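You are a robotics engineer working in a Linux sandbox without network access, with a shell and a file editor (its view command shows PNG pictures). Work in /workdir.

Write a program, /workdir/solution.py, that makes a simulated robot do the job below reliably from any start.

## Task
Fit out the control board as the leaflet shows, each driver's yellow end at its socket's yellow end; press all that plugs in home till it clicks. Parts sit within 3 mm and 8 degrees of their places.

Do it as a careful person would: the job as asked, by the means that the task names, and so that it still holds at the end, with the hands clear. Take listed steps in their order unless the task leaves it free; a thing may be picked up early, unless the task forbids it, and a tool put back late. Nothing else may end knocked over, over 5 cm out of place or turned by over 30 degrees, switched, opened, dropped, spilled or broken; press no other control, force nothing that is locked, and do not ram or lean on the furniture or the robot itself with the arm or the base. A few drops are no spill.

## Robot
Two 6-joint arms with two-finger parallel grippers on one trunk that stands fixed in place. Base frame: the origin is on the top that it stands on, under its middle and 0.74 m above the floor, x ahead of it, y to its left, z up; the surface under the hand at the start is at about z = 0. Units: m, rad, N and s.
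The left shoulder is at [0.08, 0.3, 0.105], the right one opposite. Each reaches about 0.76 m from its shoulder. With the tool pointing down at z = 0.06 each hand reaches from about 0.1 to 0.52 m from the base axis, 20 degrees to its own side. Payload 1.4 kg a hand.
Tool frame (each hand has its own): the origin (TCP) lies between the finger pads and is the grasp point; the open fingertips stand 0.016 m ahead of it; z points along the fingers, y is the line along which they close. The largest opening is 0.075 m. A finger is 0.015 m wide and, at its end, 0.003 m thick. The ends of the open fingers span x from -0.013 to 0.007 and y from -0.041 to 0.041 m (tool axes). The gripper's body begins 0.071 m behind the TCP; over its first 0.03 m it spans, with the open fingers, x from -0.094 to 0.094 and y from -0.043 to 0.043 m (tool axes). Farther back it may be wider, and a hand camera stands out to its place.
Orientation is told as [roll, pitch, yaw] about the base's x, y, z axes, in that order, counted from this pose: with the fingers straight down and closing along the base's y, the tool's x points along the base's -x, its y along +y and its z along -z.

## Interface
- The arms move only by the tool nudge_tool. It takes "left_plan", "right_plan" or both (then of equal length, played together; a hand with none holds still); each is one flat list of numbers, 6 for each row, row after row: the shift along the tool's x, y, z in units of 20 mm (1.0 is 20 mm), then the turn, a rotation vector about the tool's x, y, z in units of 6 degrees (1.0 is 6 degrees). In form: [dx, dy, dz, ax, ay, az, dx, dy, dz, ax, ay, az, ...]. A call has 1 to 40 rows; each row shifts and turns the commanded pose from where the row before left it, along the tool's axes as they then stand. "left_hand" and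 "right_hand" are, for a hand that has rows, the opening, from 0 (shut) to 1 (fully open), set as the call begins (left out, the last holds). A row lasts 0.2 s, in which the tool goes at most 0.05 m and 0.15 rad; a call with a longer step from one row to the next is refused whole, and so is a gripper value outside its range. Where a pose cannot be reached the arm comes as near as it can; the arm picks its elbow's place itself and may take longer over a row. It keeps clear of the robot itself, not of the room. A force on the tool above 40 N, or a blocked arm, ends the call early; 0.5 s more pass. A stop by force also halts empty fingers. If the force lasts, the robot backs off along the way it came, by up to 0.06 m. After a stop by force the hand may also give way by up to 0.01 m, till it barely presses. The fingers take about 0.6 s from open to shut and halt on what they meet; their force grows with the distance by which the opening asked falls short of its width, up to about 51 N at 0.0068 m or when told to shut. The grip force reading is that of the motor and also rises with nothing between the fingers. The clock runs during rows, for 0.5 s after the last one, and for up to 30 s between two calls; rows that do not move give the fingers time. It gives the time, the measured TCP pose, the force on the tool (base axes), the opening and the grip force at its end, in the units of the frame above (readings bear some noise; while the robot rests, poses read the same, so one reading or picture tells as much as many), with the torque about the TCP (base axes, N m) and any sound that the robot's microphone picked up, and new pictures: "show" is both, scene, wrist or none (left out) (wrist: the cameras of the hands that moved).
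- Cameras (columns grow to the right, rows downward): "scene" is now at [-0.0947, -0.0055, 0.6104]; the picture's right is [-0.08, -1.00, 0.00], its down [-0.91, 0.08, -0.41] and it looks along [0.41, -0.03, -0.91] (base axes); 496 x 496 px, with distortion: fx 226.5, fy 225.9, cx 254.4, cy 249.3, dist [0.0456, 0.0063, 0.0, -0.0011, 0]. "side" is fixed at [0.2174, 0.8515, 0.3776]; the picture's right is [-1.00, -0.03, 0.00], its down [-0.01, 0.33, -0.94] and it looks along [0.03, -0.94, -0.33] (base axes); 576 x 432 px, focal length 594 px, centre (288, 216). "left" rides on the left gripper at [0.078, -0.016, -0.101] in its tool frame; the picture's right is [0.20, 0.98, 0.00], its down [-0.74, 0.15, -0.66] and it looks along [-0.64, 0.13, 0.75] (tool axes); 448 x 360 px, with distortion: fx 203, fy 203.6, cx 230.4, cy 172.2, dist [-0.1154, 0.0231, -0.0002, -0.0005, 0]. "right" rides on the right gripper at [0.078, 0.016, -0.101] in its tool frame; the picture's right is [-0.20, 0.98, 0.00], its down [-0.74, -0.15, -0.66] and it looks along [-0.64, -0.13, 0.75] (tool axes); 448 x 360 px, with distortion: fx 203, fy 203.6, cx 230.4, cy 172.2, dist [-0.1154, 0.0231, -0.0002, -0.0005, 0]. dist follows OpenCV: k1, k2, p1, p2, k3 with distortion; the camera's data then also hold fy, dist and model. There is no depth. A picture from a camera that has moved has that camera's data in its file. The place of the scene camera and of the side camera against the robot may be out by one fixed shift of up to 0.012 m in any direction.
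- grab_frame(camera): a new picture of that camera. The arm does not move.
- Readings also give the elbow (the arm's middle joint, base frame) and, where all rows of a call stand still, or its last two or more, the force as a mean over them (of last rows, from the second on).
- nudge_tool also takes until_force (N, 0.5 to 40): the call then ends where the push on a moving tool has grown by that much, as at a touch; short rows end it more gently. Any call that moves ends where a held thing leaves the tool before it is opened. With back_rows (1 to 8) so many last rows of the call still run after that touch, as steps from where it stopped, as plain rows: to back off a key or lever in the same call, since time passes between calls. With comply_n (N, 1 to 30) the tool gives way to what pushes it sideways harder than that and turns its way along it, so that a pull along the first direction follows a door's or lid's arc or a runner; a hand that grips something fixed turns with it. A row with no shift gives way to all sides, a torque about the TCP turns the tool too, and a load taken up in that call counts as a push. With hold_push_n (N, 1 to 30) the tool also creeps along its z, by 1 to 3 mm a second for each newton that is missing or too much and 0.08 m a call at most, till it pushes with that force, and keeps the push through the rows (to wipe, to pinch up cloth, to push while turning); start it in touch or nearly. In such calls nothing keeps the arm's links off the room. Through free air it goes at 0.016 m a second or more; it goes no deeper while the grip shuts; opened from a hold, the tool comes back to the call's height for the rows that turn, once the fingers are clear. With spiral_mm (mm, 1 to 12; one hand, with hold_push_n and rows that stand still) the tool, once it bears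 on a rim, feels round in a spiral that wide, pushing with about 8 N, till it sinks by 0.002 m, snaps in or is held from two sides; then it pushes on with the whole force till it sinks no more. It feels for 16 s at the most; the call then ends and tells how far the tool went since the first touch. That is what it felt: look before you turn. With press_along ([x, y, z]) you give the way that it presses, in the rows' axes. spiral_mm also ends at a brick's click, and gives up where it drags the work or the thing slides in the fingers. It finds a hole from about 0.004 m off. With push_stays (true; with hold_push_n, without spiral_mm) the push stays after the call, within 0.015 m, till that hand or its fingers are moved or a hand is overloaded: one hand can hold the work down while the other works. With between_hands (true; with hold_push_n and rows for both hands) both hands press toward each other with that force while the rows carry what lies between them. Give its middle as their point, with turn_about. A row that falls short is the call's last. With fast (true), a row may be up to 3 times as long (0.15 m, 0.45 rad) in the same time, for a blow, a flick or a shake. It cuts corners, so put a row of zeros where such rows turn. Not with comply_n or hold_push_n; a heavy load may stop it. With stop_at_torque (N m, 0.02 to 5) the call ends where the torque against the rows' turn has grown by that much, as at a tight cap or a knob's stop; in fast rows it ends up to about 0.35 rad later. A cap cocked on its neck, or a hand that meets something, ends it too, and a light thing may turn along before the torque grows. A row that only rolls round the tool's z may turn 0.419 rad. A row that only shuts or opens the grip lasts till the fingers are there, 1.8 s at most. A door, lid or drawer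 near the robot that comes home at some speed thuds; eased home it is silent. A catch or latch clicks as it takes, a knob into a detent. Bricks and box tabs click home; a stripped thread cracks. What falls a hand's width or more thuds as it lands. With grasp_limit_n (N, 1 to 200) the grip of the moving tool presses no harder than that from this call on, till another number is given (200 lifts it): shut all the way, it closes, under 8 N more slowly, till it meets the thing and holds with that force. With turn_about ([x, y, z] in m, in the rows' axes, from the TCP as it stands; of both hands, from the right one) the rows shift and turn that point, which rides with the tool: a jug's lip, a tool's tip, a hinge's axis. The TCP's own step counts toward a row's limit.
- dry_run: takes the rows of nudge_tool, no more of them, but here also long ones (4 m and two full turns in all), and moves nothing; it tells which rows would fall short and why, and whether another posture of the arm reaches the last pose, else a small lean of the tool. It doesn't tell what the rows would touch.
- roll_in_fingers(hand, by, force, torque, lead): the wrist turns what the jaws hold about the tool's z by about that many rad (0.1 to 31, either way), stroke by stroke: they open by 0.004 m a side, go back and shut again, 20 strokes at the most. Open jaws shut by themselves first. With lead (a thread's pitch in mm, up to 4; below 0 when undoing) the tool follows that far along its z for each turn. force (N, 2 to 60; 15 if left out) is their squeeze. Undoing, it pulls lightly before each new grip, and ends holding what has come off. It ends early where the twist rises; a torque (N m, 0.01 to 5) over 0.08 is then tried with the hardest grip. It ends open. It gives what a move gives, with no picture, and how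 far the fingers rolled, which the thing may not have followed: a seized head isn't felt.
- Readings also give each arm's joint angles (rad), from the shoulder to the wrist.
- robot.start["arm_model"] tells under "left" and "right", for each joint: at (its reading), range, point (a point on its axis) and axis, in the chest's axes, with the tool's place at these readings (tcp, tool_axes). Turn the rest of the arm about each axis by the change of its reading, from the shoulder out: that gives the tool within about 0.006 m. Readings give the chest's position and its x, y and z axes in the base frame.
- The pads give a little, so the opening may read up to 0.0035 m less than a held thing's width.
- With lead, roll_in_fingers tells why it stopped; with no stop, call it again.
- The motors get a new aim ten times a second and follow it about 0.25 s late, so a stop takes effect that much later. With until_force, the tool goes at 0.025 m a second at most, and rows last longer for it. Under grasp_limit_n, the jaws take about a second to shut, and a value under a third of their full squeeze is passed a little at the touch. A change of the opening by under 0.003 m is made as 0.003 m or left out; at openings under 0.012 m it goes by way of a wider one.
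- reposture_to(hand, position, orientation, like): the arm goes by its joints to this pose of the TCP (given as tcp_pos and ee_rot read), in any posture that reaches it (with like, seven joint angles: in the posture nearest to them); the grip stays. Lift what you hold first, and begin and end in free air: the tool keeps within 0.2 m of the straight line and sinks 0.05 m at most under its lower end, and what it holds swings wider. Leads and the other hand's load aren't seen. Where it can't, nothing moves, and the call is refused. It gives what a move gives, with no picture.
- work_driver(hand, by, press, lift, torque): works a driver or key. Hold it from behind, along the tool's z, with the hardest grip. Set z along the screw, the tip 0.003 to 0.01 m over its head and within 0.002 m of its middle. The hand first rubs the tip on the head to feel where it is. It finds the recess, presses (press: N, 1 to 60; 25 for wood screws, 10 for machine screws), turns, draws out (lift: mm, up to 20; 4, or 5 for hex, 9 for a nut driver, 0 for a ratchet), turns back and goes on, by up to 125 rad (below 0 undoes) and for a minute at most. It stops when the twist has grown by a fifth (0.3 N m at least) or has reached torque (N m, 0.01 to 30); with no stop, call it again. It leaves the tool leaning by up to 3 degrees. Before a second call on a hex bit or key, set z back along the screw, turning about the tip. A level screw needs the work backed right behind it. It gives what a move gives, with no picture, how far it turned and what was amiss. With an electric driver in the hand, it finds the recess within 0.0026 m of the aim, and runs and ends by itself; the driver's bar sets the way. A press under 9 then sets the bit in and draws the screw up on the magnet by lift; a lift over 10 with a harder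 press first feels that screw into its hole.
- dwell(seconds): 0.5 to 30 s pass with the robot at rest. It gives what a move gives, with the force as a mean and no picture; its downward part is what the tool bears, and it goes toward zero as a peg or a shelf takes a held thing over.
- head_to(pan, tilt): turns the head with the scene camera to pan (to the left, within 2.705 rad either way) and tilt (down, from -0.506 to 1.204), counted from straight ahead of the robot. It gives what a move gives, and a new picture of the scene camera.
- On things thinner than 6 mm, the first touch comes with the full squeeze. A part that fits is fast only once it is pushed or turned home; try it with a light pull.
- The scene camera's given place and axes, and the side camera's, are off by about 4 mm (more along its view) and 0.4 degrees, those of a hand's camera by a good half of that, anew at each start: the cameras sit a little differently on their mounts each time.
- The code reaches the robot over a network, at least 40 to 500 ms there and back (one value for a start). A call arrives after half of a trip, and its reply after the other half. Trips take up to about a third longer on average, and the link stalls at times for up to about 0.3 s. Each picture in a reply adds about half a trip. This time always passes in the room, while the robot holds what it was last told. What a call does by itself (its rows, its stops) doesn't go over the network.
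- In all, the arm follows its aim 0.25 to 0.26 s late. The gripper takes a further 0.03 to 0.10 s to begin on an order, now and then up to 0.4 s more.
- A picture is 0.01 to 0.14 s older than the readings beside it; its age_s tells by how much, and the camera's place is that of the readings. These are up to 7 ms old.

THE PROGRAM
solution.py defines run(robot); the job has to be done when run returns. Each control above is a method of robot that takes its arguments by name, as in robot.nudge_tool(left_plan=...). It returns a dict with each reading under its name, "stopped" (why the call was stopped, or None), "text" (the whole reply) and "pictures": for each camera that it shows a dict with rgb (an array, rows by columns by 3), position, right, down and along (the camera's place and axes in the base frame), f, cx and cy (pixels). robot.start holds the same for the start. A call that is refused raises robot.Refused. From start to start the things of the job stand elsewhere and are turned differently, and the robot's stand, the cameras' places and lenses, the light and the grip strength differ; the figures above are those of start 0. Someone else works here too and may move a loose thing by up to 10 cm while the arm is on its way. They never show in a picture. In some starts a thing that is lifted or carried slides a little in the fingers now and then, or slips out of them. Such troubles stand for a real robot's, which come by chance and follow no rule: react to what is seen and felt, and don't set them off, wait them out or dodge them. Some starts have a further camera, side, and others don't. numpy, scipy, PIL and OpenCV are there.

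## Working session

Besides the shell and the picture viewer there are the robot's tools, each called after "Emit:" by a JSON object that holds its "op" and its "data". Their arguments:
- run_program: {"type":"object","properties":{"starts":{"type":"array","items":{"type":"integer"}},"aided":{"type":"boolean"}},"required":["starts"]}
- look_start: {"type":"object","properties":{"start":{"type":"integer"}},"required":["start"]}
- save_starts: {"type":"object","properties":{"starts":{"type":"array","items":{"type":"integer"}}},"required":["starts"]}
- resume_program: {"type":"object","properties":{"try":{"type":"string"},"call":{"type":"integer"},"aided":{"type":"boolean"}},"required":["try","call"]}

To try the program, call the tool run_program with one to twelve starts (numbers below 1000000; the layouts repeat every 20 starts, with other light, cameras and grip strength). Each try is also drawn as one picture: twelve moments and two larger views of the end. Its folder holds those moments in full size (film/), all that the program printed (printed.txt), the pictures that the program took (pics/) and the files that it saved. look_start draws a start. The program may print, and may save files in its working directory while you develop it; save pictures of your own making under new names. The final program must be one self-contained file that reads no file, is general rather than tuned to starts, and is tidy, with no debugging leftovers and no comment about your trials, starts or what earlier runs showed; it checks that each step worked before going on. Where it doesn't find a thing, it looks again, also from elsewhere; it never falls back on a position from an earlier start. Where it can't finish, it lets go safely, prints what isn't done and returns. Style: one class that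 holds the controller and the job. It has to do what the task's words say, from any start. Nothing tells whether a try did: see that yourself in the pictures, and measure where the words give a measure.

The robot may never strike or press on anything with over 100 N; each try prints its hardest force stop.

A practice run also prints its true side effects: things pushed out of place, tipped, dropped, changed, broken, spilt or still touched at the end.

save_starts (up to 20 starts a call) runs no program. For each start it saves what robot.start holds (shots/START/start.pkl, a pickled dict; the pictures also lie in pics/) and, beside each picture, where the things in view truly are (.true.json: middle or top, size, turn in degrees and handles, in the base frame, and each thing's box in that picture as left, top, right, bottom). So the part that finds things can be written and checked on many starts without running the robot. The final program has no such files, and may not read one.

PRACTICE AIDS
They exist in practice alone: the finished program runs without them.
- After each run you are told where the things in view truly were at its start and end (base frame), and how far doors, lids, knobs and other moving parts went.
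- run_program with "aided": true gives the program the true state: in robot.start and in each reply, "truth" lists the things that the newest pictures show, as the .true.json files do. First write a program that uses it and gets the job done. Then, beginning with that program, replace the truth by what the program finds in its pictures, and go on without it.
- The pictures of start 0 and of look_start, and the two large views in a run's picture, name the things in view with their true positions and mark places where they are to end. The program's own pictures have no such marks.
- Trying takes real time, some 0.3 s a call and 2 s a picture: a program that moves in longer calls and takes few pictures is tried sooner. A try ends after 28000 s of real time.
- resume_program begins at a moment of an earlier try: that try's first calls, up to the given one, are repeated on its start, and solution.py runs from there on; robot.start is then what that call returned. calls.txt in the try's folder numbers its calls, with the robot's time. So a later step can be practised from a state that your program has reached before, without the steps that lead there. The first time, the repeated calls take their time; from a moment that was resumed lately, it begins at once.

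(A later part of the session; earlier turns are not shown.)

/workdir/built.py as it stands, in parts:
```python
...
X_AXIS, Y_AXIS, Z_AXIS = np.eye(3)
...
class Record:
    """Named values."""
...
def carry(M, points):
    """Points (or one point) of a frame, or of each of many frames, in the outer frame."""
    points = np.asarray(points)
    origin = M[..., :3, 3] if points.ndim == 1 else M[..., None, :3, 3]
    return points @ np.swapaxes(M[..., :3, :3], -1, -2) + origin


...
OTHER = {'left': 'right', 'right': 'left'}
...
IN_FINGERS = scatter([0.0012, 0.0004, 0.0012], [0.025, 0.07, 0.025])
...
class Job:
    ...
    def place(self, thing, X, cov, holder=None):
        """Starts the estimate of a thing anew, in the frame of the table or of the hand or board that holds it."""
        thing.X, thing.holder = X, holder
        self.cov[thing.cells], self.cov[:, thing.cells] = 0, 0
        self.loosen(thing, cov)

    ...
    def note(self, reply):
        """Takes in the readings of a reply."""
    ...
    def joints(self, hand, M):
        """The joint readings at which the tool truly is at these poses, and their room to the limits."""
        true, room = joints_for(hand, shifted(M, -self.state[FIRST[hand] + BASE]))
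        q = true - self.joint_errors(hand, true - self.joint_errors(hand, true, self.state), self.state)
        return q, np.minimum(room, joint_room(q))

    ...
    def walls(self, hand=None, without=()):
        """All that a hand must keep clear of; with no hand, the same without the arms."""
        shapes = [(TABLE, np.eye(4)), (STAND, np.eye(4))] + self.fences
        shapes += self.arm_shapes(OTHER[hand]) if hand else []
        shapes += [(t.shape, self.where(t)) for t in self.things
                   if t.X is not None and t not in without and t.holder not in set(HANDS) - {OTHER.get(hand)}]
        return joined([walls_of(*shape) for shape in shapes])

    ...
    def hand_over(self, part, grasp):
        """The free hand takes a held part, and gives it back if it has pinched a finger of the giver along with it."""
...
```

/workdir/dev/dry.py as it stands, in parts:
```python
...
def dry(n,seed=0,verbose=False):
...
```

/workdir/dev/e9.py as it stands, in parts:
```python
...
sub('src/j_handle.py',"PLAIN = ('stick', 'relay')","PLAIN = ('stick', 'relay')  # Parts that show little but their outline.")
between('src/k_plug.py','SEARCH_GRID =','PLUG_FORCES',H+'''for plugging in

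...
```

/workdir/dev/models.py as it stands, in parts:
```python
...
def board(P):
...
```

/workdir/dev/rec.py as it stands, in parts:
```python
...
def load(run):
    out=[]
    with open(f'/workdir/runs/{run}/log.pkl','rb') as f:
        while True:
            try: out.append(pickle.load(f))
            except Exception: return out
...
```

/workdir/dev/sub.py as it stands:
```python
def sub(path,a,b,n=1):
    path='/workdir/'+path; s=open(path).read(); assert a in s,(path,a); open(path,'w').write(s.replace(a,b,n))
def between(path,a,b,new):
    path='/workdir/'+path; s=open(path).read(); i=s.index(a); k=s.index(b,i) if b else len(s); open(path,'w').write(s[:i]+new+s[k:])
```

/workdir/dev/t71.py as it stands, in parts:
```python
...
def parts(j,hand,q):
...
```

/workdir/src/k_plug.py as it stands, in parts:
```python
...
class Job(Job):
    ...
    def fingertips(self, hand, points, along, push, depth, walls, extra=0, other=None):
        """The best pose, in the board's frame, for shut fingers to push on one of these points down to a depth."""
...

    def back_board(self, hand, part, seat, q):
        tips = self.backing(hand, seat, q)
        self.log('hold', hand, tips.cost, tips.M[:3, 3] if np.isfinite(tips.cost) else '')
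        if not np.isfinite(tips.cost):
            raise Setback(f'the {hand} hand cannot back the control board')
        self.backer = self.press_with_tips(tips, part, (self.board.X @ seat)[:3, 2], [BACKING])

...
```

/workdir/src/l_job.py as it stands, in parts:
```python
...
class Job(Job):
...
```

```bash
cd /workdir/dev; cat d1.txt d2.txt; for r in ../runs/0*_start{15,35,55,75,95,115,135}; do [ -f $r/notes.txt ] && { echo $r; awk '/STEP memory/{p=1} /STEP fan/{p=0} p' $r/notes.txt | grep "PLAN\|SETBACK" | cut -c1-110 | head -14; }; done 2>/dev/null | tail -50; grep -n "'PLAN'" ../src/*.py
```

```text
15 undone [] sim 412 cpu 71 |memo R9 R8 X(left hand cannot back the cont) RLR7 LR6 RLR8 LR R10 X(left hand cannot back the cont) L L X(right hand cannot back the con) LRL RL L X(left hand finds no clear way) LRL6 RL L |fan R R
15 undone [] sim 148 cpu 14 |memo RL RL10 L |fan R R
15 undone [] sim 149 cpu 16 |memo RL RL10 L |fan R R
15 undone [] sim 290 cpu 41 |memo R9 R9 X(left hand cannot back the cont) RLR12 LR10 R9 X(left hand cannot back the cont) RL8 LR8 RL L |fan R R
10 undone [] sim 148 cpu 7 |memo RL RL L |fan R R
17 undone [] sim 149 cpu 6 |memo RL RL L |fan R R
../runs/022_start35
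../runs/024_start75
218 76 PLAN memory stick 2.85 ['right', 'left'] [0.18 1.67]
245 96 PLAN memory stick 9.5 ['right', 'left'] [0.18 8.32]
291 123 PLAN memory stick 1.74 ['left'] [1.74]
../runs/025_start95
1681 1028 PLAN memory stick 3.17 ['right', 'left'] [0.19 1.98]
1707 1047 PLAN memory stick 9.52 ['right', 'left'] [0.18 8.34]
1753 1073 PLAN memory stick 1.96 ['left'] [1.96]
../src/l_job.py:60:        self.log('PLAN', step.name, plan.cost, plan.hands, np.array([g.cost for g in plan.grasps]))
```

```bash
cd /workdir/dev; cat > t93.py <<'EOF'
import dry,time,sys
from dry import *
import l_job
inner=Job.backing; N=[0]
def backing(self,hand,seat,q,count=4000):
    out=[]
    for c in (4000,4000,4000,16000,16000):
        t=time.process_time(); r=inner(self,hand,seat,q,c); out.append('%.1f(%.1fs)'%(r.cost,time.process_time()-t))
    if np.isfinite(r.cost):
        M=self.board.X@r.M; out.append(str((M[:3,2],M[:3,0],M[:3,3]*1e3,self.joints(hand,M)[1])))
    print(hand,*out,flush=True); N[0]+=1
    if N[0]>7: sys.exit()
    return r
Job.backing=backing
dry(15,0)
EOF
FROM=10 timeout 300 python3 t93.py
```

```text
(no output)
```

```bash
cd /workdir/dev; sed -i 's/print(hand,\*out,flush=True)/print(hand,*out,flush=True,file=sys.stderr)/' t93.py; FROM=10 timeout 300 python3 t93.py
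```

```text
right 1.0(0.2s) inf(0.4s) 1.0(0.3s) 1.0(1.1s) 1.0(1.0s) (array([-0.18,  0.67, -0.72]), array([0.17, 0.74, 0.65]), array([503.14, -72.65,  39.01]), np.float64(0.23300532422591047))
right 1.2(0.3s) inf(0.4s) inf(0.4s) 0.9(0.9s) 1.0(1.1s) (array([ 0.15,  0.82, -0.55]), array([-0.7 , -0.3 , -0.64]), array([501.53, -90.75,  34.99]), np.float64(0.5660203818905422))
left inf(0.2s) inf(0.2s) inf(0.2s) inf(1.1s) inf(1.0s)
left inf(0.2s) inf(0.3s) inf(0.2s) inf(1.1s) inf(1.1s)
left inf(0.3s) inf(0.3s) inf(0.3s) inf(1.2s) inf(1.2s)
right 1.0(0.2s) inf(0.4s) 1.6(0.4s) 0.8(0.8s) 0.9(0.9s) (array([ 0.13,  0.51, -0.85]), array([-0.07,  0.86,  0.51]), array([498.3 , -85.99,  38.86]), np.float64(0.2373337349616933))
right inf(0.4s) inf(0.4s) inf(0.4s) inf(1.7s) 0.8(0.7s) (array([ 0.08,  0.52, -0.85]), array([-0.35,  0.81,  0.46]), array([500.72, -80.77,  38.76]), np.float64(0.5505943239314537))
left 2.1(0.2s) inf(0.3s) inf(0.2s) inf(1.1s) 2.1(1.1s) (array([ 0.04, -0.33, -0.94]), array([-0.11, -0.94,  0.33]), array([499.9 ,  -2.67,  40.8 ]), np.float64(0.12180422574509309))
```

```bash
cd /workdir/dev; python3 - <<'EOF'
from sub import *
between('src/k_plug.py',"    def backing(self","    def back_board",'''    def backing(self, hand, seat, q):
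        """How a hand can back the control board against a level push into a seat, with the other arm at a posture."""
        other, push = Record(q={OTHER[hand]: q}, opening={OTHER[hand]: 0.02}), 12 * (self.board.X @ seat)[:3, 2]
        for count, lean in ((4000, 0.35), (12000, 0.7)):
            aside, along = self.rng.uniform(-0.06, 0.025, count), lean * self.rng.normal(size=(count, 3)) - Z_AXIS
            spots = np.c_[seat[0, 3] + aside, np.full(count, -seat[1, 3]), self.rng.uniform(0.014, 0.026, count)]
            tips = self.fingertips(hand, carry(self.board.X, spots), along, push, -0.009, self.walls(None),
                                   20 * abs(aside), other)
            if np.isfinite(tips.cost):
                break
        return tips

''')
sub('dev/t93.py','r=inner(self,hand,seat,q,c)','r=inner(self,hand,seat,q)')
EOF
python3 build.py; (FROM=10 timeout 250 python3 dry.py 15 35 55 75 95 > d1.txt 2>&1 &); FROM=10 timeout 300 python3 t93.py; sleep 45; cat d1.txt
```

```text
2553 lines; 0 over 120
15 undone [] sim 152 cpu 27 |memo RL RL L |fan R R
15 undone [] sim 150 cpu 30 |memo RL RL L |fan R R
15 undone [] sim 152 cpu 28 |memo RL RL L |fan R Rright 1.1(1.5s) 1.0(0.3s) 0.9(1.3s) 0.8(0.2s) 1.0(0.2s) (array([ 0.05,  0.45, -0.89]), array([-0.27,  0.86,  0.42]), array([500.77, -88.99,  32.87]), np.float64(0.4974328868303002))
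right 0.8(1.2s) 1.0(0.3s) 1.0(1.4s) inf(2.0s) inf(1.8s)
left inf(1.4s) inf(1.3s) inf(1.4s) 2.0(1.6s) inf(1.7s)
left inf(1.7s) inf(1.7s) inf(1.6s) 1.8(1.6s) inf(1.4s)
left inf(1.5s) inf(1.4s) 1.7(0.2s) inf(1.5s) inf(1.5s)
right inf(1.9s) inf(2.3s) 1.0(1.7s) 0.6(1.1s) inf(2.2s)
right inf(2.1s) 0.9(0.3s) 0.8(0.2s) inf(1.9s) 1.0(0.2s) (array([-0.06,  0.58, -0.81]), array([0.08, 0.81, 0.57]), array([501.02, -86.91,  29.82]), np.float64(0.23238423858830637))
left inf(1.4s) inf(1.4s) inf(1.4s) inf(1.4s) inf(1.5s)
```

```bash
cd /workdir/dev; python3 - <<'EOF'
from sub import *
sub('src/k_plug.py','((4000, 0.35), (12000, 0.7)):','((4000, 0.35), (10000, 0.6), (25000, 0.6)):')
EOF
python3 build.py; cat d1.txt; cd ..; cat > solution.py <<'EOF'
import runpy,pickle
globals().update({k:v for k,v in runpy.run_path('/workdir/built.py').items() if k[:2]!='__' and k!='run'})
def run(robot):
    now=robot.start
    class Proxy:
        start=pickle.load(open('/workdir/shots/158/start.pkl','rb')); Refused=robot.Refused
        def nudge_tool(self,**k):
            r=robot.nudge_tool(**k); print([x for x in k if x.endswith(('plan','hand'))],{k: r[k] for k in r if k.endswith(('tcp_pos','contact_force','gripper_width'))}, r.get('stopped')); return r
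    j=Job(Proxy()); j.note(now); part=j.parts[0]
    j.place(part,np.eye(4),IN_FINGERS,'left'); part.grasp=Record(width=0.0152)
    def take(hand,part,grasp): j.place(part,np.eye(4),IN_FINGERS,hand); part.grasp=grasp
    j.take=take
    try: j.hand_over(part,Record(width=0.0152))
    except Setback as s: print('SETBACK',s,part.holder)
    robot.nudge_tool(right_plan=[0]*6,show='both')
EOF
```

```text
2553 lines; 0 over 120
15 undone [] sim 152 cpu 27 |memo RL RL L |fan R R
15 undone [] sim 150 cpu 30 |memo RL RL L |fan R R
15 undone [] sim 152 cpu 28 |memo RL RL L |fan R R
15 undone [] sim 149 cpu 27 |memo RL RL L |fan R R
```

Emit:
{"op": "resume_program", "data": {"try": "028_start158", "call": 120}}

```text
start 158: the program ran to its end; ended at 311 s after 7 calls; force stops 0; side effects: cb driver2 is still touched; picture: runs/033_start158/film.png
truly, at the start (base frame, m): control board middle [0.427, 0.086, 0.03], turned -176.0 degrees; fan bridge middle [0.515, -0.214, 0.025], turned -24.0 degrees; axis driver module middle [0.246, 0.448, 0.008], turned -37.0 degrees; axis driver module middle [0.398, 0.318, 0.017], turned 42.0 degrees; axis driver module middle [0.46, 0.474, 0.011], turned 86.0 degrees; axis driver module middle [0.521, 0.341, 0.013], turned 0.0 degrees; extruder driver module middle [0.304, 0.229, 0.01], turned -95.0 degrees; blade fuse middle [0.283, -0.138, 0.011], turned 7.0 degrees; blade fuse middle [0.46, -0.115, 0.011], turned -27.0 degrees; blade fuse middle [0.305, -0.044, 0.002], turned 47.0 degrees; bed relay middle [0.377, 0.45, 0.023], turned 77.0 degrees; radio card middle [0.455, 0.3, 0.033], turned -90.0 degrees; memory stick middle [0.337, -0.285, 0.02], turned -90.0 degrees; parts board middle [0.395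, 0.355, 0.01], turned -90.0 degrees; parts board middle [0.395, -0.205, 0.01], turned -90.0 degrees; leaflet middle [0.681, 0.109, 0.133], turned -90.0 degrees
truly, at the end (base frame, m): control board middle [0.427, 0.086, 0.03], turned -176.0 degrees; fan bridge middle [0.515, -0.214, 0.025], turned -24.0 degrees; axis driver module middle [0.246, 0.448, 0.008], turned -37.0 degrees; axis driver module middle [0.398, 0.318, 0.017], turned 42.0 degrees; axis driver module middle [0.325, 0.028, 0.13], turned 21.0 degrees; axis driver module middle [0.521, 0.341, 0.013], turned 0.0 degrees; extruder driver module middle [0.304, 0.229, 0.01], turned -95.0 degrees; blade fuse middle [0.283, -0.138, 0.011], turned 7.0 degrees; blade fuse middle [0.46, -0.115, 0.011], turned -27.0 degrees; blade fuse middle [0.305, -0.044, 0.002], turned 47.0 degrees; bed relay middle [0.377, 0.45, 0.023], turned 77.0 degrees; radio card middle [0.455, 0.3, 0.033], turned -90.0 degrees; memory stick middle [0.337, -0.285, 0.02], turned -90.0 degrees; parts board middle [0.395, -0.205, 0.01], turned -90.0 degrees; parts board middle [0.395, 0.355, 0.01], turned -90.0 degrees; leaflet middle [0.681, 0.109, 0.133], turned -90.0 degrees
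['left_plan', 'left_hand'] {'left_tcp_pos': [0.3163, 0.0418, 0.1413], 'left_contact_force': [0.5, 0.3, -0.5], 'left_gripper_width': 0.021, 'right_tcp_pos': [0.3251, 0.0171, 0.126], 'right_contact_force': [-0.3, -1.8, 1.6], 'right_gripper_width': 0.0163} None
['left_plan'] {'left_tcp_pos': [0.302, 0.0561, 0.1629], 'left_contact_force': [4.1, -5.7, -5.4], 'left_gripper_width': 0.0209, 'right_tcp_pos': [0.3124, 0.0275, 0.1438], 'right_contact_force': [-5.1, 4.9, 2.6], 'right_gripper_width': 0.0161} None
['left_plan'] {'left_tcp_pos': [0.3183, 0.0414, 0.147], 'left_contact_force': [-0.3, 3.8, -0.1], 'left_gripper_width': 0.021, 'right_tcp_pos': [0.3276, 0.0173, 0.131], 'right_contact_force': [0.6, -2.2, 1.2], 'right_gripper_width': 0.0161} None
['left_plan', 'left_hand'] {'left_tcp_pos': [0.3154, 0.0402, 0.1445], 'left_contact_force': [-0.1, 1.0, 1.0], 'left_gripper_width': 0.0142, 'right_tcp_pos': [0.329, 0.0168, 0.1287], 'right_contact_force': [0.7, -1.3, 0.3], 'right_gripper_width': 0.0128} None
['right_plan', 'right_hand'] {'left_tcp_pos': [0.3153, 0.0402, 0.1444], 'left_contact_force': [0.4, 0.4, 0.2], 'left_gripper_width': 0.0142, 'right_tcp_pos': [0.3286, 0.017, 0.1272], 'right_contact_force': [1.0, -0.4, 1.6], 'right_gripper_width': 0.0208} None
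['right_plan'] {'left_tcp_pos': [0.3149, 0.0387, 0.1454], 'left_contact_force': [-0.2, 0.3, 1.4], 'left_gripper_width': 0.0142, 'right_tcp_pos': [0.3372, -0.0094, 0.143], 'right_contact_force': [-3.7, 0.5, -0.2], 'right_gripper_width': 0.0208} None
SETBACK the right hand has pinched a finger of the other left
```

```bash
cd /workdir/dev; python3 build.py; cp ../built.py ../solution.py; cd ..; wc -l solution.py; python3 -c "import ast;ast.parse(open('solution.py').read());print('ok')"; grep -n "open(" solution.py | head; ls
```

```text
2553 lines; 0 over 120
2552 solution.py
ok
built.py
dev
pics
runs
shots
solution.py
src
src_before_tidy
start0
v
```

Emit:
{"op": "run_program", "data": {"starts": [173,175,178,161,162,163,167,168,169,174,176,171]}}

```text
start 173: the program ran to its end; ended at 2090 s after 1156 calls; force stops 0; side effects: none; picture: runs/034_start173/film.png
truly, at the start (base frame, m): control board middle [0.397, 0.116, 0.03], turned -166.0 degrees; fan bridge middle [0.515, -0.23, 0.029], turned -85.0 degrees; axis driver module middle [0.255, 0.361, 0.011], turned -162.0 degrees; axis driver module middle [0.471, 0.344, 0.017], turned 37.0 degrees; axis driver module middle [0.377, 0.321, 0.017], turned 10.0 degrees; axis driver module middle [0.423, 0.382, 0.017], turned -61.0 degrees; extruder driver module middle [0.381, 0.476, 0.011], turned 59.0 degrees; blade fuse middle [0.33, -0.104, 0.011], turned -55.0 degrees; blade fuse middle [0.461, -0.248, 0.011], turned 65.0 degrees; blade fuse middle [0.313, -0.053, 0.002], turned 155.0 degrees; bed relay middle [0.526, 0.437, 0.02], turned 0.0 degrees; radio card middle [0.455, 0.3, 0.033], turned -90.0 degrees; memory stick middle [0.349, -0.297, 0.02], turned -86.0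 degrees; parts board middle [0.395, 0.355, 0.01], turned -90.0 degrees; parts board middle [0.401, -0.213, 0.01], turned -86.0 degrees; leaflet middle [0.676, 0.102, 0.133], turned -89.0 degrees
truly, at the end (base frame, m): control board middle [0.397, 0.118, 0.03], turned -167.0 degrees; fan bridge middle [0.403, 0.092, 0.066], turned -167.0 degrees; axis driver module middle [0.368, 0.085, 0.056], turned -167.0 degrees; axis driver module middle [0.403, 0.092, 0.056], turned -167.0 degrees; axis driver module middle [0.473, 0.108, 0.056], turned -167.0 degrees; axis driver module middle [0.438, 0.1, 0.056], turned -167.0 degrees; extruder driver module middle [0.333, 0.076, 0.056], turned -167.0 degrees; blade fuse middle [0.474, 0.179, 0.056], turned -167.0 degrees; blade fuse middle [0.443, 0.172, 0.056], turned 13.0 degrees; blade fuse middle [0.411, 0.164, 0.056], turned -168.0 degrees; bed relay middle [0.366, 0.155, 0.062], turned 12.0 degrees; radio card middle [0.318, 0.144, 0.065], turned -167.0 degrees; memory stick middle [0.286, 0.196, 0.022], turned 15.0 degrees; parts board middle [0.395, 0.355, 0.01], turned -90.0 degrees; parts board middle [0.401, -0.213, 0.01], turned -86.0 degrees
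the right hand is held off the driver
the left hand finds no clear way
the left hand finds no clear way
All parts are fitted.

start 175: the program ran to its end; ended at 2085 s after 1154 calls; force stops 0; side effects: none; picture: runs/034_start175/film.png
truly, at the start (base frame, m): control board middle [0.415, 0.035, 0.03], turned -90.0 degrees; fan bridge middle [0.498, -0.344, 0.025], turned -20.0 degrees; axis driver module middle [0.222, 0.375, 0.008], turned -94.0 degrees; axis driver module middle [0.46, 0.208, 0.017], turned -170.0 degrees; axis driver module middle [0.39, 0.212, 0.017], turned 132.0 degrees; axis driver module middle [0.453, 0.285, 0.017], turned -108.0 degrees; extruder driver module middle [0.393, 0.398, 0.017], turned 5.0 degrees; blade fuse middle [0.382, -0.119, 0.002], turned 150.0 degrees; blade fuse middle [0.401, -0.167, 0.011], turned 158.0 degrees; blade fuse middle [0.285, -0.231, 0.011], turned -126.0 degrees; bed relay middle [0.251, 0.269, 0.016], turned 158.0 degrees; radio card middle [0.449, 0.242, 0.033], turned -92.0 degrees; memory stick middle [0.336, -0.342, 0.02], turned -88.0 degrees; parts board middle [0.392, 0.299, 0.01], turned -92.0 degrees; parts board middle [0.392, -0.26, 0.01], turned -88.0 degrees; leaflet middle [0.664, 0.01, 0.133], turned -89.0 degrees
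truly, at the end (base frame, m): control board middle [0.414, 0.035, 0.03], turned -91.0 degrees; fan bridge middle [0.44, 0.035, 0.066], turned 89.0 degrees; axis driver module middle [0.439, -0.001, 0.056], turned -91.0 degrees; axis driver module middle [0.439, 0.035, 0.056], turned -91.0 degrees; axis driver module middle [0.44, 0.071, 0.056], turned -91.0 degrees; extruder driver module middle [0.439, -0.037, 0.056], turned -91.0 degrees; blade fuse middle [0.371, 0.124, 0.056], turned -90.0 degrees; blade fuse middle [0.371, 0.092, 0.056], turned -90.0 degrees; blade fuse middle [0.371, 0.06, 0.056], turned 90.0 degrees; bed relay middle [0.37, 0.014, 0.062], turned 90.0 degrees; radio card middle [0.37, -0.036, 0.065], turned -91.0 degrees; memory stick middle [0.311, -0.053, 0.022], turned -93.0 degrees; parts board middle [0.392, 0.299, 0.01], turned -92.0 degrees; parts board middle [0.395, -0.258, 0.01], turned -89.0 degrees
the right hand is held off the fuse
the right hand has no room to take the fuse
the left hand finds no clear way
the right hand is held off the stick
All parts are fitted.

start 178: the program ran to its end; ended at 2019 s after 1123 calls; force stops 0; side effects: none; picture: runs/034_start178/film.png
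truly, at the start (base frame, m): control board middle [0.427, 0.086, 0.03], turned -176.0 degrees; fan bridge middle [0.515, -0.214, 0.025], turned -24.0 degrees; axis driver module middle [0.246, 0.448, 0.008], turned -37.0 degrees; axis driver module middle [0.398, 0.318, 0.017], turned 42.0 degrees; axis driver module middle [0.46, 0.474, 0.011], turned 86.0 degrees; axis driver module middle [0.521, 0.341, 0.013], turned 0.0 degrees; extruder driver module middle [0.304, 0.229, 0.01], turned -95.0 degrees; blade fuse middle [0.283, -0.138, 0.011], turned 7.0 degrees; blade fuse middle [0.46, -0.115, 0.011], turned -27.0 degrees; blade fuse middle [0.305, -0.044, 0.002], turned 47.0 degrees; bed relay middle [0.377, 0.45, 0.023], turned 77.0 degrees; radio card middle [0.455, 0.3, 0.033], turned -90.0 degrees; memory stick middle [0.337, -0.285, 0.02], turned -90.0 degrees; parts board middle [0.395, 0.355, 0.01], turned -90.0 degrees; parts board middle [0.395, -0.205, 0.01], turned -90.0 degrees; leaflet middle [0.681, 0.109, 0.133], turned -90.0 degrees
truly, at the end (base frame, m): control board middle [0.428, 0.088, 0.03], turned -177.0 degrees; fan bridge middle [0.429, 0.061, 0.066], turned 3.0 degrees; axis driver module middle [0.501, 0.066, 0.056], turned -177.0 degrees; axis driver module middle [0.465, 0.063, 0.056], turned -177.0 degrees; axis driver module middle [0.393, 0.06, 0.056], turned -177.0 degrees; axis driver module middle [0.429, 0.062, 0.056], turned -177.0 degrees; extruder driver module middle [0.357, 0.058, 0.056], turned -176.0 degrees; blade fuse middle [0.513, 0.135, 0.056], turned -177.0 degrees; blade fuse middle [0.481, 0.134, 0.056], turned -177.0 degrees; blade fuse middle [0.449, 0.132, 0.056], turned -177.0 degrees; bed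 relay middle [0.403, 0.13, 0.062], turned -176.0 degrees; radio card middle [0.354, 0.127, 0.065], turned -176.0 degrees; memory stick middle [0.332, 0.184, 0.022], turned 4.0 degrees; parts board middle [0.396, 0.355, 0.01], turned -90.0 degrees; parts board middle [0.395, -0.205, 0.01], turned -90.0 degrees
the left hand is held off the driver
the driver sits askew in the fingers
the right hand is held off the driver
All parts are fitted.

start 161: the program ran to its end; ended at 2920 s after 1534 calls; force stops 0; side effects: none; picture: runs/034_start161/film.png
truly, at the start (base frame, m): control board middle [0.366, -0.05, 0.03], turned 10.0 degrees; fan bridge middle [0.517, -0.367, 0.025], turned -51.0 degrees; axis driver module middle [0.248, 0.265, 0.011], turned -176.0 degrees; axis driver module middle [0.519, 0.347, 0.011], turned 53.0 degrees; axis driver module middle [0.362, 0.16, 0.017], turned 169.0 degrees; axis driver module middle [0.468, 0.123, 0.008], turned -74.0 degrees; extruder driver module middle [0.552, 0.167, 0.012], turned 4.0 degrees; blade fuse middle [0.374, -0.261, 0.011], turned -104.0 degrees; blade fuse middle [0.356, -0.421, 0.011], turned -20.0 degrees; blade fuse middle [0.29, -0.202, 0.011], turned -179.0 degrees; bed relay middle [0.482, 0.25, 0.023], turned 22.0 degrees; radio card middle [0.452, 0.204, 0.033], turned -84.0 degrees; memory stick middle [0.337, -0.382, 0.02], turned -89.0 degrees; parts board middle [0.394, -0.302, 0.01], turned -89.0 degrees; parts board middle [0.387, 0.253, 0.01], turned -84.0 degrees; leaflet middle [0.668, -0.016, 0.133], turned -86.0 degrees
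truly, at the end (base frame, m): control board middle [0.366, -0.05, 0.03], turned 10.0 degrees; fan bridge middle [0.361, -0.025, 0.066], turned 10.0 degrees; axis driver module middle [0.291, -0.036, 0.055], turned 10.0 degrees; axis driver module middle [0.326, -0.03, 0.056], turned 10.0 degrees; axis driver module middle [0.362, -0.025, 0.056], turned 10.0 degrees; axis driver module middle [0.397, -0.019, 0.056], turned 10.0 degrees; extruder driver module middle [0.433, -0.013, 0.056], turned 10.0 degrees; blade fuse middle [0.287, -0.107, 0.056], turned -170.0 degrees; blade fuse middle [0.318, -0.101, 0.056], turned 10.0 degrees; blade fuse middle [0.346, -0.12, 0.053], turned 155.0 degrees; bed relay middle [0.395, -0.088, 0.062], turned 10.0 degrees; radio card middle [0.444, -0.08, 0.065], turned -170.0 degrees; memory stick middle [0.472, -0.135, 0.022], turned 9.0 degrees; parts board middle [0.394, -0.302, 0.01], turned -89.0 degrees; parts board middle [0.387, 0.252, 0.01], turned -84.0 degrees
the left hand is held off the fuse
the green fuse is not found
the green fuse is not found
the green fuse is not found
the green fuse is not found
the green fuse is not found
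the green fuse is not found
Not done: 30 A fuse

start 162: the program ran to its end; ended at 2071 s after 1135 calls; force stops 0; side effects: none; picture: runs/034_start162/film.png
truly, at the start (base frame, m): control board middle [0.391, 0.031, 0.03], turned 77.0 degrees; fan bridge middle [0.452, -0.371, 0.025], turned -102.0 degrees; axis driver module middle [0.185, 0.349, 0.008], turned -51.0 degrees; axis driver module middle [0.263, 0.254, 0.017], turned 11.0 degrees; axis driver module middle [0.471, 0.364, 0.017], turned -63.0 degrees; axis driver module middle [0.336, 0.238, 0.017], turned 22.0 degrees; extruder driver module middle [0.42, 0.397, 0.017], turned 173.0 degrees; blade fuse middle [0.302, -0.259, 0.011], turned -87.0 degrees; blade fuse middle [0.383, -0.379, 0.011], turned -47.0 degrees; blade fuse middle [0.33, -0.219, 0.011], turned -52.0 degrees; bed relay middle [0.416, 0.213, 0.023], turned -57.0 degrees; radio card middle [0.422, 0.253, 0.033], turned -88.0 degrees; memory stick middle [0.279, -0.346, 0.02], turned -106.0 degrees; parts board middle [0.36, 0.305, 0.01], turned -88.0 degrees; parts board middle [0.357, -0.286, 0.01], turned -106.0 degrees; leaflet middle [0.63, 0.06, 0.133], turned -89.0 degrees
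truly, at the end (base frame, m): control board middle [0.391, 0.031, 0.03], turned 77.0 degrees; fan bridge middle [0.365, 0.037, 0.066], turned 77.0 degrees; axis driver module middle [0.349, -0.033, 0.055], turned 77.0 degrees; axis driver module middle [0.374, 0.072, 0.056], turned 77.0 degrees; axis driver module middle [0.357, 0.002, 0.056], turned 77.0 degrees; axis driver module middle [0.366, 0.037, 0.056], turned 77.0 degrees; extruder driver module middle [0.383, 0.107, 0.054], turned 77.0 degrees; blade fuse middle [0.42, -0.033, 0.056], turned 76.0 degrees; blade fuse middle [0.427, -0.002, 0.056], turned 77.0 degrees; bed relay middle [0.438, 0.042, 0.062], turned 76.0 degrees; radio card middle [0.449, 0.091, 0.065], turned -102.0 degrees; memory stick middle [0.51, 0.095, 0.022], turned -103.0 degrees; parts board middle [0.36, 0.305, 0.01], turned -88.0 degrees; parts board middle [0.357, -0.285, 0.01], turned -106.0 degrees
the left hand is held off the fuse
the left hand is held off the fuse
the left hand is held off the fuse
the left hand is held off the fuse
the left hand is held off the fuse
the left hand is held off the fuse
All parts are fitted.

start 163: the program ran to its end; ended at 2433 s after 1464 calls; force stops 0; side effects: none; picture: runs/034_start163/film.png
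truly, at the start (base frame, m): control board middle [0.415, 0.135, 0.03], turned -90.0 degrees; fan bridge middle [0.494, -0.202, 0.025], turned -50.0 degrees; axis driver module middle [0.268, 0.553, 0.008], turned 19.0 degrees; axis driver module middle [0.45, 0.487, 0.017], turned -142.0 degrees; axis driver module middle [0.342, 0.435, 0.017], turned 60.0 degrees; axis driver module middle [0.381, 0.357, 0.017], turned 67.0 degrees; extruder driver module middle [0.262, 0.403, 0.011], turned 179.0 degrees; blade fuse middle [0.346, -0.021, 0.006], turned 90.0 degrees; blade fuse middle [0.356, -0.182, 0.011], turned 7.0 degrees; blade fuse middle [0.319, -0.098, 0.011], turned 139.0 degrees; bed relay middle [0.507, 0.403, 0.023], turned 2.0 degrees; radio card middle [0.449, 0.345, 0.033], turned -94.0 degrees; memory stick middle [0.337, -0.235, 0.02], turned -90.0 degrees; parts board middle [0.395, -0.155, 0.01], turned -90.0 degrees; parts board middle [0.393, 0.404, 0.01], turned -94.0 degrees
truly, at the end (base frame, m): control board middle [0.415, 0.135, 0.03], turned -90.0 degrees; fan bridge middle [0.441, 0.135, 0.066], turned 90.0 degrees; axis driver module middle [0.44, 0.171, 0.056], turned -90.0 degrees; axis driver module middle [0.44, 0.099, 0.056], turned -90.0 degrees; axis driver module middle [0.44, 0.135, 0.056], turned -90.0 degrees; axis driver module middle [0.441, 0.207, 0.056], turned -90.0 degrees; extruder driver module middle [0.441, 0.063, 0.056], turned -90.0 degrees; blade fuse middle [0.372, 0.223, 0.056], turned -91.0 degrees; blade fuse middle [0.371, 0.191, 0.056], turned -90.0 degrees; blade fuse middle [0.371, 0.159, 0.056], turned 91.0 degrees; bed relay middle [0.371, 0.113, 0.062], turned -90.0 degrees; radio card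 middle [0.371, 0.063, 0.065], turned -89.0 degrees; memory stick middle [0.313, 0.046, 0.022], turned -90.0 degrees; parts board middle [0.394, 0.404, 0.01], turned -94.0 degrees; parts board middle [0.395, -0.155, 0.01], turned -90.0 degrees
the right hand is held off the driver
the right hand is held off the driver
the right hand is held off the driver
the right hand is held off the driver
the right hand is held off the driver
the driver is not where it was
the left hand has missed the fuse
the right hand has missed the relay
All parts are fitted.

start 167: the program ran to its end; ended at 2081 s after 1299 calls; force stops 0; side effects: none; picture: runs/034_start167/film.png
truly, at the start (base frame, m): control board middle [0.359, -0.001, 0.03], turned -177.0 degrees; fan bridge middle [0.503, -0.27, 0.025], turned 75.0 degrees; axis driver module middle [0.235, 0.266, 0.008], turned -172.0 degrees; axis driver module middle [0.405, 0.227, 0.017], turned 28.0 degrees; axis driver module middle [0.404, 0.178, 0.017], turned 146.0 degrees; axis driver module middle [0.382, 0.373, 0.011], turned 132.0 degrees; extruder driver module middle [0.282, 0.155, 0.017], turned 37.0 degrees; blade fuse middle [0.307, -0.201, 0.011], turned -121.0 degrees; blade fuse middle [0.413, -0.363, 0.011], turned 33.0 degrees; blade fuse middle [0.281, -0.165, 0.002], turned -47.0 degrees; bed relay middle [0.532, 0.251, 0.018], turned 13.0 degrees; radio card middle [0.453, 0.196, 0.033], turned -92.0 degrees; memory stick middle [0.345, -0.384, 0.02], turned -89.0 degrees; parts board middle [0.402, -0.302, 0.01], turned -89.0 degrees; parts board middle [0.395, 0.253, 0.01], turned -92.0 degrees; leaflet middle [0.675, 0.016, 0.133], turned -91.0 degrees
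truly, at the end (base frame, m): control board middle [0.316, -0.026, 0.03], turned -177.0 degrees; fan bridge middle [0.317, -0.052, 0.066], turned 3.0 degrees; axis driver module middle [0.389, -0.048, 0.056], turned -177.0 degrees; axis driver module middle [0.281, -0.054, 0.056], turned -177.0 degrees; axis driver module middle [0.353, -0.05, 0.056], turned -177.0 degrees; axis driver module middle [0.317, -0.052, 0.056], turned -177.0 degrees; extruder driver module middle [0.246, -0.056, 0.056], turned -177.0 degrees; blade fuse middle [0.369, 0.021, 0.056], turned -177.0 degrees; blade fuse middle [0.337, 0.019, 0.056], turned 3.0 degrees; bed relay middle [0.292, 0.016, 0.062], turned -177.0 degrees; radio card middle [0.242, 0.014, 0.065], turned -176.0 degrees; memory stick middle [0.22, 0.071, 0.022], turned 5.0 degrees; parts board middle [0.402, -0.302, 0.01], turned -89.0 degrees; parts board middle [0.395, 0.253, 0.01], turned -92.0 degrees
the control board has been moved
the left hand is held off the fuse
the left hand is held off the fuse
the left hand is held off the relay
the right hand finds no clear way
the relay does not go in
the relay is held off its socket
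All parts are fitted.

start 168: the program ran to its end; ended at 1677 s after 1029 calls; force stops 0; side effects: none; picture: runs/034_start168/film.png
truly, at the start (base frame, m): control board middle [0.345, 0.036, 0.03], turned -25.0 degrees; fan bridge middle [0.416, -0.289, 0.025], turned 87.0 degrees; axis driver module middle [0.241, 0.411, 0.008], turned -23.0 degrees; axis driver module middle [0.28, 0.19, 0.012], turned -84.0 degrees; axis driver module middle [0.352, 0.229, 0.017], turned 126.0 degrees; axis driver module middle [0.415, 0.236, 0.017], turned -166.0 degrees; extruder driver module middle [0.429, 0.383, 0.017], turned 157.0 degrees; blade fuse middle [0.291, -0.202, 0.011], turned 124.0 degrees; blade fuse middle [0.33, -0.358, 0.011], turned 34.0 degrees; blade fuse middle [0.342, -0.2, 0.011], turned -38.0 degrees; bed relay middle [0.337, 0.399, 0.023], turned 88.0 degrees; radio card middle [0.455, 0.25, 0.033], turned -90.0 degrees; memory stick middle [0.331, -0.325, 0.02], turned -87.0 degrees; parts board middle [0.395, 0.305, 0.01], turned -90.0 degrees; parts board middle [0.385, -0.242, 0.01], turned -87.0 degrees; leaflet middle [0.664, 0.04, 0.133], turned -94.0 degrees
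truly, at the end (base frame, m): control board middle [0.345, 0.036, 0.03], turned -26.0 degrees; fan bridge middle [0.356, 0.059, 0.066], turned -26.0 degrees; axis driver module middle [0.291, 0.09, 0.056], turned -26.0 degrees; axis driver module middle [0.324, 0.075, 0.056], turned -26.0 degrees; axis driver module middle [0.356, 0.059, 0.056], turned -26.0 degrees; axis driver module middle [0.389, 0.043, 0.056], turned -26.0 degrees; extruder driver module middle [0.421, 0.028, 0.056], turned -26.0 degrees; blade fuse middle [0.247, 0.035, 0.056], turned -26.0 degrees; blade fuse middle [0.276, 0.022, 0.056], turned -25.0 degrees; blade fuse middle [0.305, 0.007, 0.056], turned 154.0 degrees; bed relay middle [0.346, -0.013, 0.062], turned -27.0 degrees; radio card middle [0.391, -0.034, 0.065], turned -26.0 degrees; memory stick middle [0.383, -0.095, 0.022], turned -25.0 degrees; parts board middle [0.395, 0.305, 0.01], turned -90.0 degrees; parts board middle [0.385, -0.242, 0.01], turned -87.0 degrees
the right hand has missed the radio
All parts are fitted.

start 169: the program ran to its end; ended at 1788 s after 1190 calls; force stops 0; side effects: none; picture: runs/034_start169/film.png
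truly, at the start (base frame, m): control board middle [0.385, 0.16, 0.03], turned 89.0 degrees; fan bridge middle [0.456, -0.211, 0.019], turned 72.0 degrees; axis driver module middle [0.243, 0.496, 0.017], turned -86.0 degrees; axis driver module middle [0.187, 0.406, 0.008], turned -120.0 degrees; axis driver module middle [0.37, 0.435, 0.017], turned 48.0 degrees; axis driver module middle [0.488, 0.397, 0.011], turned -2.0 degrees; extruder driver module middle [0.449, 0.361, 0.017], turned 18.0 degrees; blade fuse middle [0.298, -0.032, 0.011], turned 102.0 degrees; blade fuse middle [0.216, -0.135, 0.002], turned 62.0 degrees; blade fuse middle [0.228, -0.08, 0.011], turned 152.0 degrees; bed relay middle [0.377, 0.484, 0.023], turned 13.0 degrees; radio card middle [0.404, 0.355, 0.033], turned -91.0 degrees; memory stick middle [0.293, -0.225, 0.02], turned -88.0 degrees; parts board middle [0.348, -0.143, 0.01], turned -88.0 degrees; parts board middle [0.345, 0.411, 0.01], turned -91.0 degrees
truly, at the end (base frame, m): control board middle [0.385, 0.16, 0.03], turned 89.0 degrees; fan bridge middle [0.359, 0.161, 0.066], turned -91.0 degrees; axis driver module middle [0.359, 0.161, 0.056], turned 88.0 degrees; axis driver module middle [0.36, 0.197, 0.056], turned 89.0 degrees; axis driver module middle [0.358, 0.125, 0.056], turned 89.0 degrees; axis driver module middle [0.357, 0.089, 0.056], turned 89.0 degrees; extruder driver module middle [0.361, 0.233, 0.056], turned 89.0 degrees; blade fuse middle [0.426, 0.103, 0.056], turned -91.0 degrees; blade fuse middle [0.427, 0.135, 0.056], turned 89.0 degrees; bed relay middle [0.428, 0.181, 0.062], turned 88.0 degrees; radio card middle [0.429, 0.231, 0.065], turned -91.0 degrees; memory stick middle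 [0.488, 0.248, 0.022], turned -91.0 degrees; parts board middle [0.345, 0.411, 0.01], turned -91.0 degrees; parts board middle [0.347, -0.143, 0.01], turned -88.0 degrees; leaflet middle [0.634, 0.222, 0.133], turned -91.0 degrees
the driver is not where it was
the left hand is held off the fuse
All parts are fitted.

start 174: the program ran to its end; ended at 1514 s after 961 calls; force stops 0; side effects: none; picture: runs/034_start174/film.png
truly, at the start (base frame, m): control board middle [0.31, 0.007, 0.03], turned -5.0 degrees; fan bridge middle [0.419, -0.296, 0.025], turned -101.0 degrees; axis driver module middle [0.215, 0.404, 0.012], turned 178.0 degrees; axis driver module middle [0.437, 0.215, 0.017], turned -93.0 degrees; axis driver module middle [0.484, 0.373, 0.011], turned 6.0 degrees; axis driver module middle [0.373, 0.284, 0.017], turned -171.0 degrees; extruder driver module middle [0.256, 0.276, 0.017], turned -101.0 degrees; blade fuse middle [0.217, -0.117, 0.002], turned -50.0 degrees; blade fuse middle [0.254, -0.405, 0.002], turned -142.0 degrees; blade fuse middle [0.242, -0.222, 0.011], turned -32.0 degrees; bed relay middle [0.327, 0.396, 0.023], turned 79.0 degrees; radio card middle [0.399, 0.247, 0.033], turned -92.0 degrees; memory stick middle [0.287, -0.335, 0.02], turned -90.0 degrees; parts board middle [0.341, 0.304, 0.01], turned -92.0 degrees; parts board middle [0.345, -0.255, 0.01], turned -90.0 degrees; leaflet middle [0.619, 0.087, 0.133], turned -88.0 degrees
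truly, at the end (base frame, m): control board middle [0.31, 0.007, 0.03], turned -5.0 degrees; fan bridge middle [0.312, 0.033, 0.066], turned -5.0 degrees; axis driver module middle [0.348, 0.03, 0.056], turned -5.0 degrees; axis driver module middle [0.312, 0.032, 0.056], turned -5.0 degrees; axis driver module middle [0.24, 0.039, 0.056], turned -5.0 degrees; axis driver module middle [0.276, 0.035, 0.056], turned -5.0 degrees; extruder driver module middle [0.384, 0.026, 0.056], turned -5.0 degrees; blade fuse middle [0.219, -0.028, 0.056], turned -5.0 degrees; blade fuse middle [0.25, -0.031, 0.056], turned -4.0 degrees; blade fuse middle [0.282, -0.033, 0.056], turned 175.0 degrees; bed relay middle [0.328, -0.038, 0.062], turned 175.0 degrees; radio card middle [0.378, -0.042, 0.065], turned 176.0 degrees; memory stick middle [0.391, -0.102, 0.021], turned -5.0 degrees; parts board middle [0.341, 0.304, 0.01], turned -92.0 degrees; parts board middle [0.345, -0.255, 0.01], turned -90.0 degrees
the right hand has missed the driver
the right hand is held off the driver
All parts are fitted.

start 176: the program ran to its end; ended at 1906 s after 1115 calls; force stops 0; side effects: none; picture: runs/034_start176/film.png
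truly, at the start (base frame, m): control board middle [0.302, 0.103, 0.03], turned -84.0 degrees; fan bridge middle [0.422, -0.296, 0.025], turned -44.0 degrees; axis driver module middle [0.179, 0.487, 0.008], turned 66.0 degrees; axis driver module middle [0.346, 0.496, 0.008], turned 56.0 degrees; axis driver module middle [0.244, 0.305, 0.017], turned 117.0 degrees; axis driver module middle [0.186, 0.295, 0.017], turned -104.0 degrees; extruder driver module middle [0.273, 0.261, 0.017], turned 60.0 degrees; blade fuse middle [0.166, -0.15, 0.002], turned 77.0 degrees; blade fuse middle [0.268, -0.254, 0.011], turned 148.0 degrees; blade fuse middle [0.17, -0.064, 0.002], turned -170.0 degrees; bed relay middle [0.379, 0.352, 0.023], turned 87.0 degrees; radio card middle [0.355, 0.3, 0.033], turned -90.0 degrees; memory stick middle [0.239, -0.304, 0.02], turned -91.0 degrees; parts board middle [0.295, 0.355, 0.01], turned -90.0 degrees; parts board middle [0.298, -0.225, 0.01], turned -91.0 degrees; leaflet middle [0.571, 0.056, 0.133], turned -93.0 degrees
truly, at the end (base frame, m): control board middle [0.221, 0.098, 0.03], turned -84.0 degrees; fan bridge middle [0.247, 0.1, 0.066], turned 96.0 degrees; axis driver module middle [0.239, 0.172, 0.056], turned -84.0 degrees; axis driver module middle [0.243, 0.136, 0.056], turned -84.0 degrees; axis driver module middle [0.25, 0.065, 0.056], turned -84.0 degrees; axis driver module middle [0.246, 0.1, 0.056], turned -84.0 degrees; extruder driver module middle [0.254, 0.029, 0.056], turned -84.0 degrees; blade fuse middle [0.169, 0.181, 0.056], turned 96.0 degrees; blade fuse middle [0.173, 0.149, 0.056], turned -84.0 degrees; blade fuse middle [0.175, 0.117, 0.056], turned -85.0 degrees; bed relay middle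 [0.18, 0.072, 0.062], turned 96.0 degrees; radio card middle [0.185, 0.022, 0.066], turned -84.0 degrees; memory stick middle [0.129, -0.002, 0.022], turned -84.0 degrees; parts board middle [0.295, 0.355, 0.01], turned -90.0 degrees; parts board middle [0.299, -0.225, 0.01], turned -91.0 degrees
the control board has been moved
the right hand is held off the fuse
the stick is not where it was
the left hand has missed the stick
the left hand is held off the stick
All parts are fitted.

start 171: the program ran to its end; ended at 1745 s after 1122 calls; force stops 0; side effects: none; picture: runs/034_start171/film.png
truly, at the start (base frame, m): control board middle [0.386, -0.077, 0.03], turned -179.0 degrees; fan bridge middle [0.481, -0.446, 0.025], turned 89.0 degrees; axis driver module middle [0.283, 0.353, 0.008], turned -10.0 degrees; axis driver module middle [0.493, 0.18, 0.017], turned -35.0 degrees; axis driver module middle [0.48, 0.082, 0.01], turned -71.0 degrees; axis driver module middle [0.538, 0.148, 0.011], turned 19.0 degrees; extruder driver module middle [0.323, 0.163, 0.017], turned 39.0 degrees; blade fuse middle [0.289, -0.271, 0.009], turned 176.0 degrees; blade fuse middle [0.471, -0.275, 0.011], turned 73.0 degrees; blade fuse middle [0.27, -0.21, 0.002], turned 113.0 degrees; bed relay middle [0.437, 0.298, 0.023], turned 102.0 degrees; radio card middle [0.457, 0.147, 0.033], turned -84.0 degrees; memory stick middle [0.34, -0.468, 0.02], turned -95.0 degrees; parts board middle [0.392, 0.196, 0.01], turned -84.0 degrees; parts board middle [0.404, -0.393, 0.01], turned -95.0 degrees; leaflet middle [0.667, -0.074, 0.133], turned -90.0 degrees
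truly, at the end (base frame, m): control board middle [0.387, -0.074, 0.03], turned 180.0 degrees; fan bridge middle [0.387, -0.1, 0.066], turned 179.0 degrees; axis driver module middle [0.459, -0.101, 0.056], turned 180.0 degrees; axis driver module middle [0.423, -0.101, 0.056], turned 180.0 degrees; axis driver module middle [0.351, -0.101, 0.056], turned -180.0 degrees; axis driver module middle [0.387, -0.101, 0.056], turned 180.0 degrees; extruder driver module middle [0.315, -0.1, 0.056], turned 180.0 degrees; blade fuse middle [0.476, -0.032, 0.056], turned 179.0 degrees; blade fuse middle [0.444, -0.031, 0.056], turned 179.0 degrees; blade fuse middle [0.412, -0.031, 0.056], turned 180.0 degrees; bed relay middle [0.365, -0.032, 0.062], turned -1.0 degrees; radio card middle [0.316, -0.031, 0.065], turned -180.0 degrees; memory stick middle [0.298, 0.027, 0.022], turned 0.0 degrees; parts board middle [0.405, -0.395, 0.01], turned -94.0 degrees; parts board middle [0.391, 0.196, 0.01], turned -84.0 degrees
the left hand is held off the driver
the right hand is held off the driver
the left hand is held off the fuse
the left hand is held off the fuse
All parts are fitted.
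```

```bash
cd /workdir/runs; for s in 161 175 162 167 169; do echo $s; ls 034_start$s; ls 034_start$s/film | tr '\n' ' '; ls 034_start$s/pics | wc -l; done
```

```text
161
calls.txt
film
film.png
pics
printed.txt
solution.py
00_0s.png 01_86s.png 02_270s.png 03_517s.png 04_925s.png 05_1137s.png 06_1574s.png 07_1912s.png 08_2286s.png 09_2543s.png 10_2737s.png 11_2920s.png 902
175
calls.txt
film
film.png
pics
printed.txt
solution.py
00_0s.png 01_54s.png 02_126s.png 03_227s.png 04_369s.png 05_564s.png 06_857s.png 07_1058s.png 08_1239s.png 09_1518s.png 10_1813s.png 11_2085s.png 476
162
calls.txt
film
film.png
pics
printed.txt
solution.py
00_0s.png 01_55s.png 02_132s.png 03_231s.png 04_367s.png 05_572s.png 06_870s.png 07_1007s.png 08_1181s.png 09_1361s.png 10_1686s.png 11_2071s.png 472
167
calls.txt
film
film.png
pics
printed.txt
solution.py
00_0s.png 01_50s.png 02_125s.png 03_249s.png 04_368s.png 05_563s.png 06_813s.png 07_987s.png 08_1218s.png 09_1470s.png 10_1707s.png 11_2081s.png 496
169
calls.txt
film
film.png
pics
printed.txt
solution.py
00_0s.png 01_52s.png 02_120s.png 03_212s.png 04_313s.png 05_456s.png 06_616s.png 07_890s.png 08_1048s.png 09_1257s.png 10_1468s.png 11_1788s.png 492
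```

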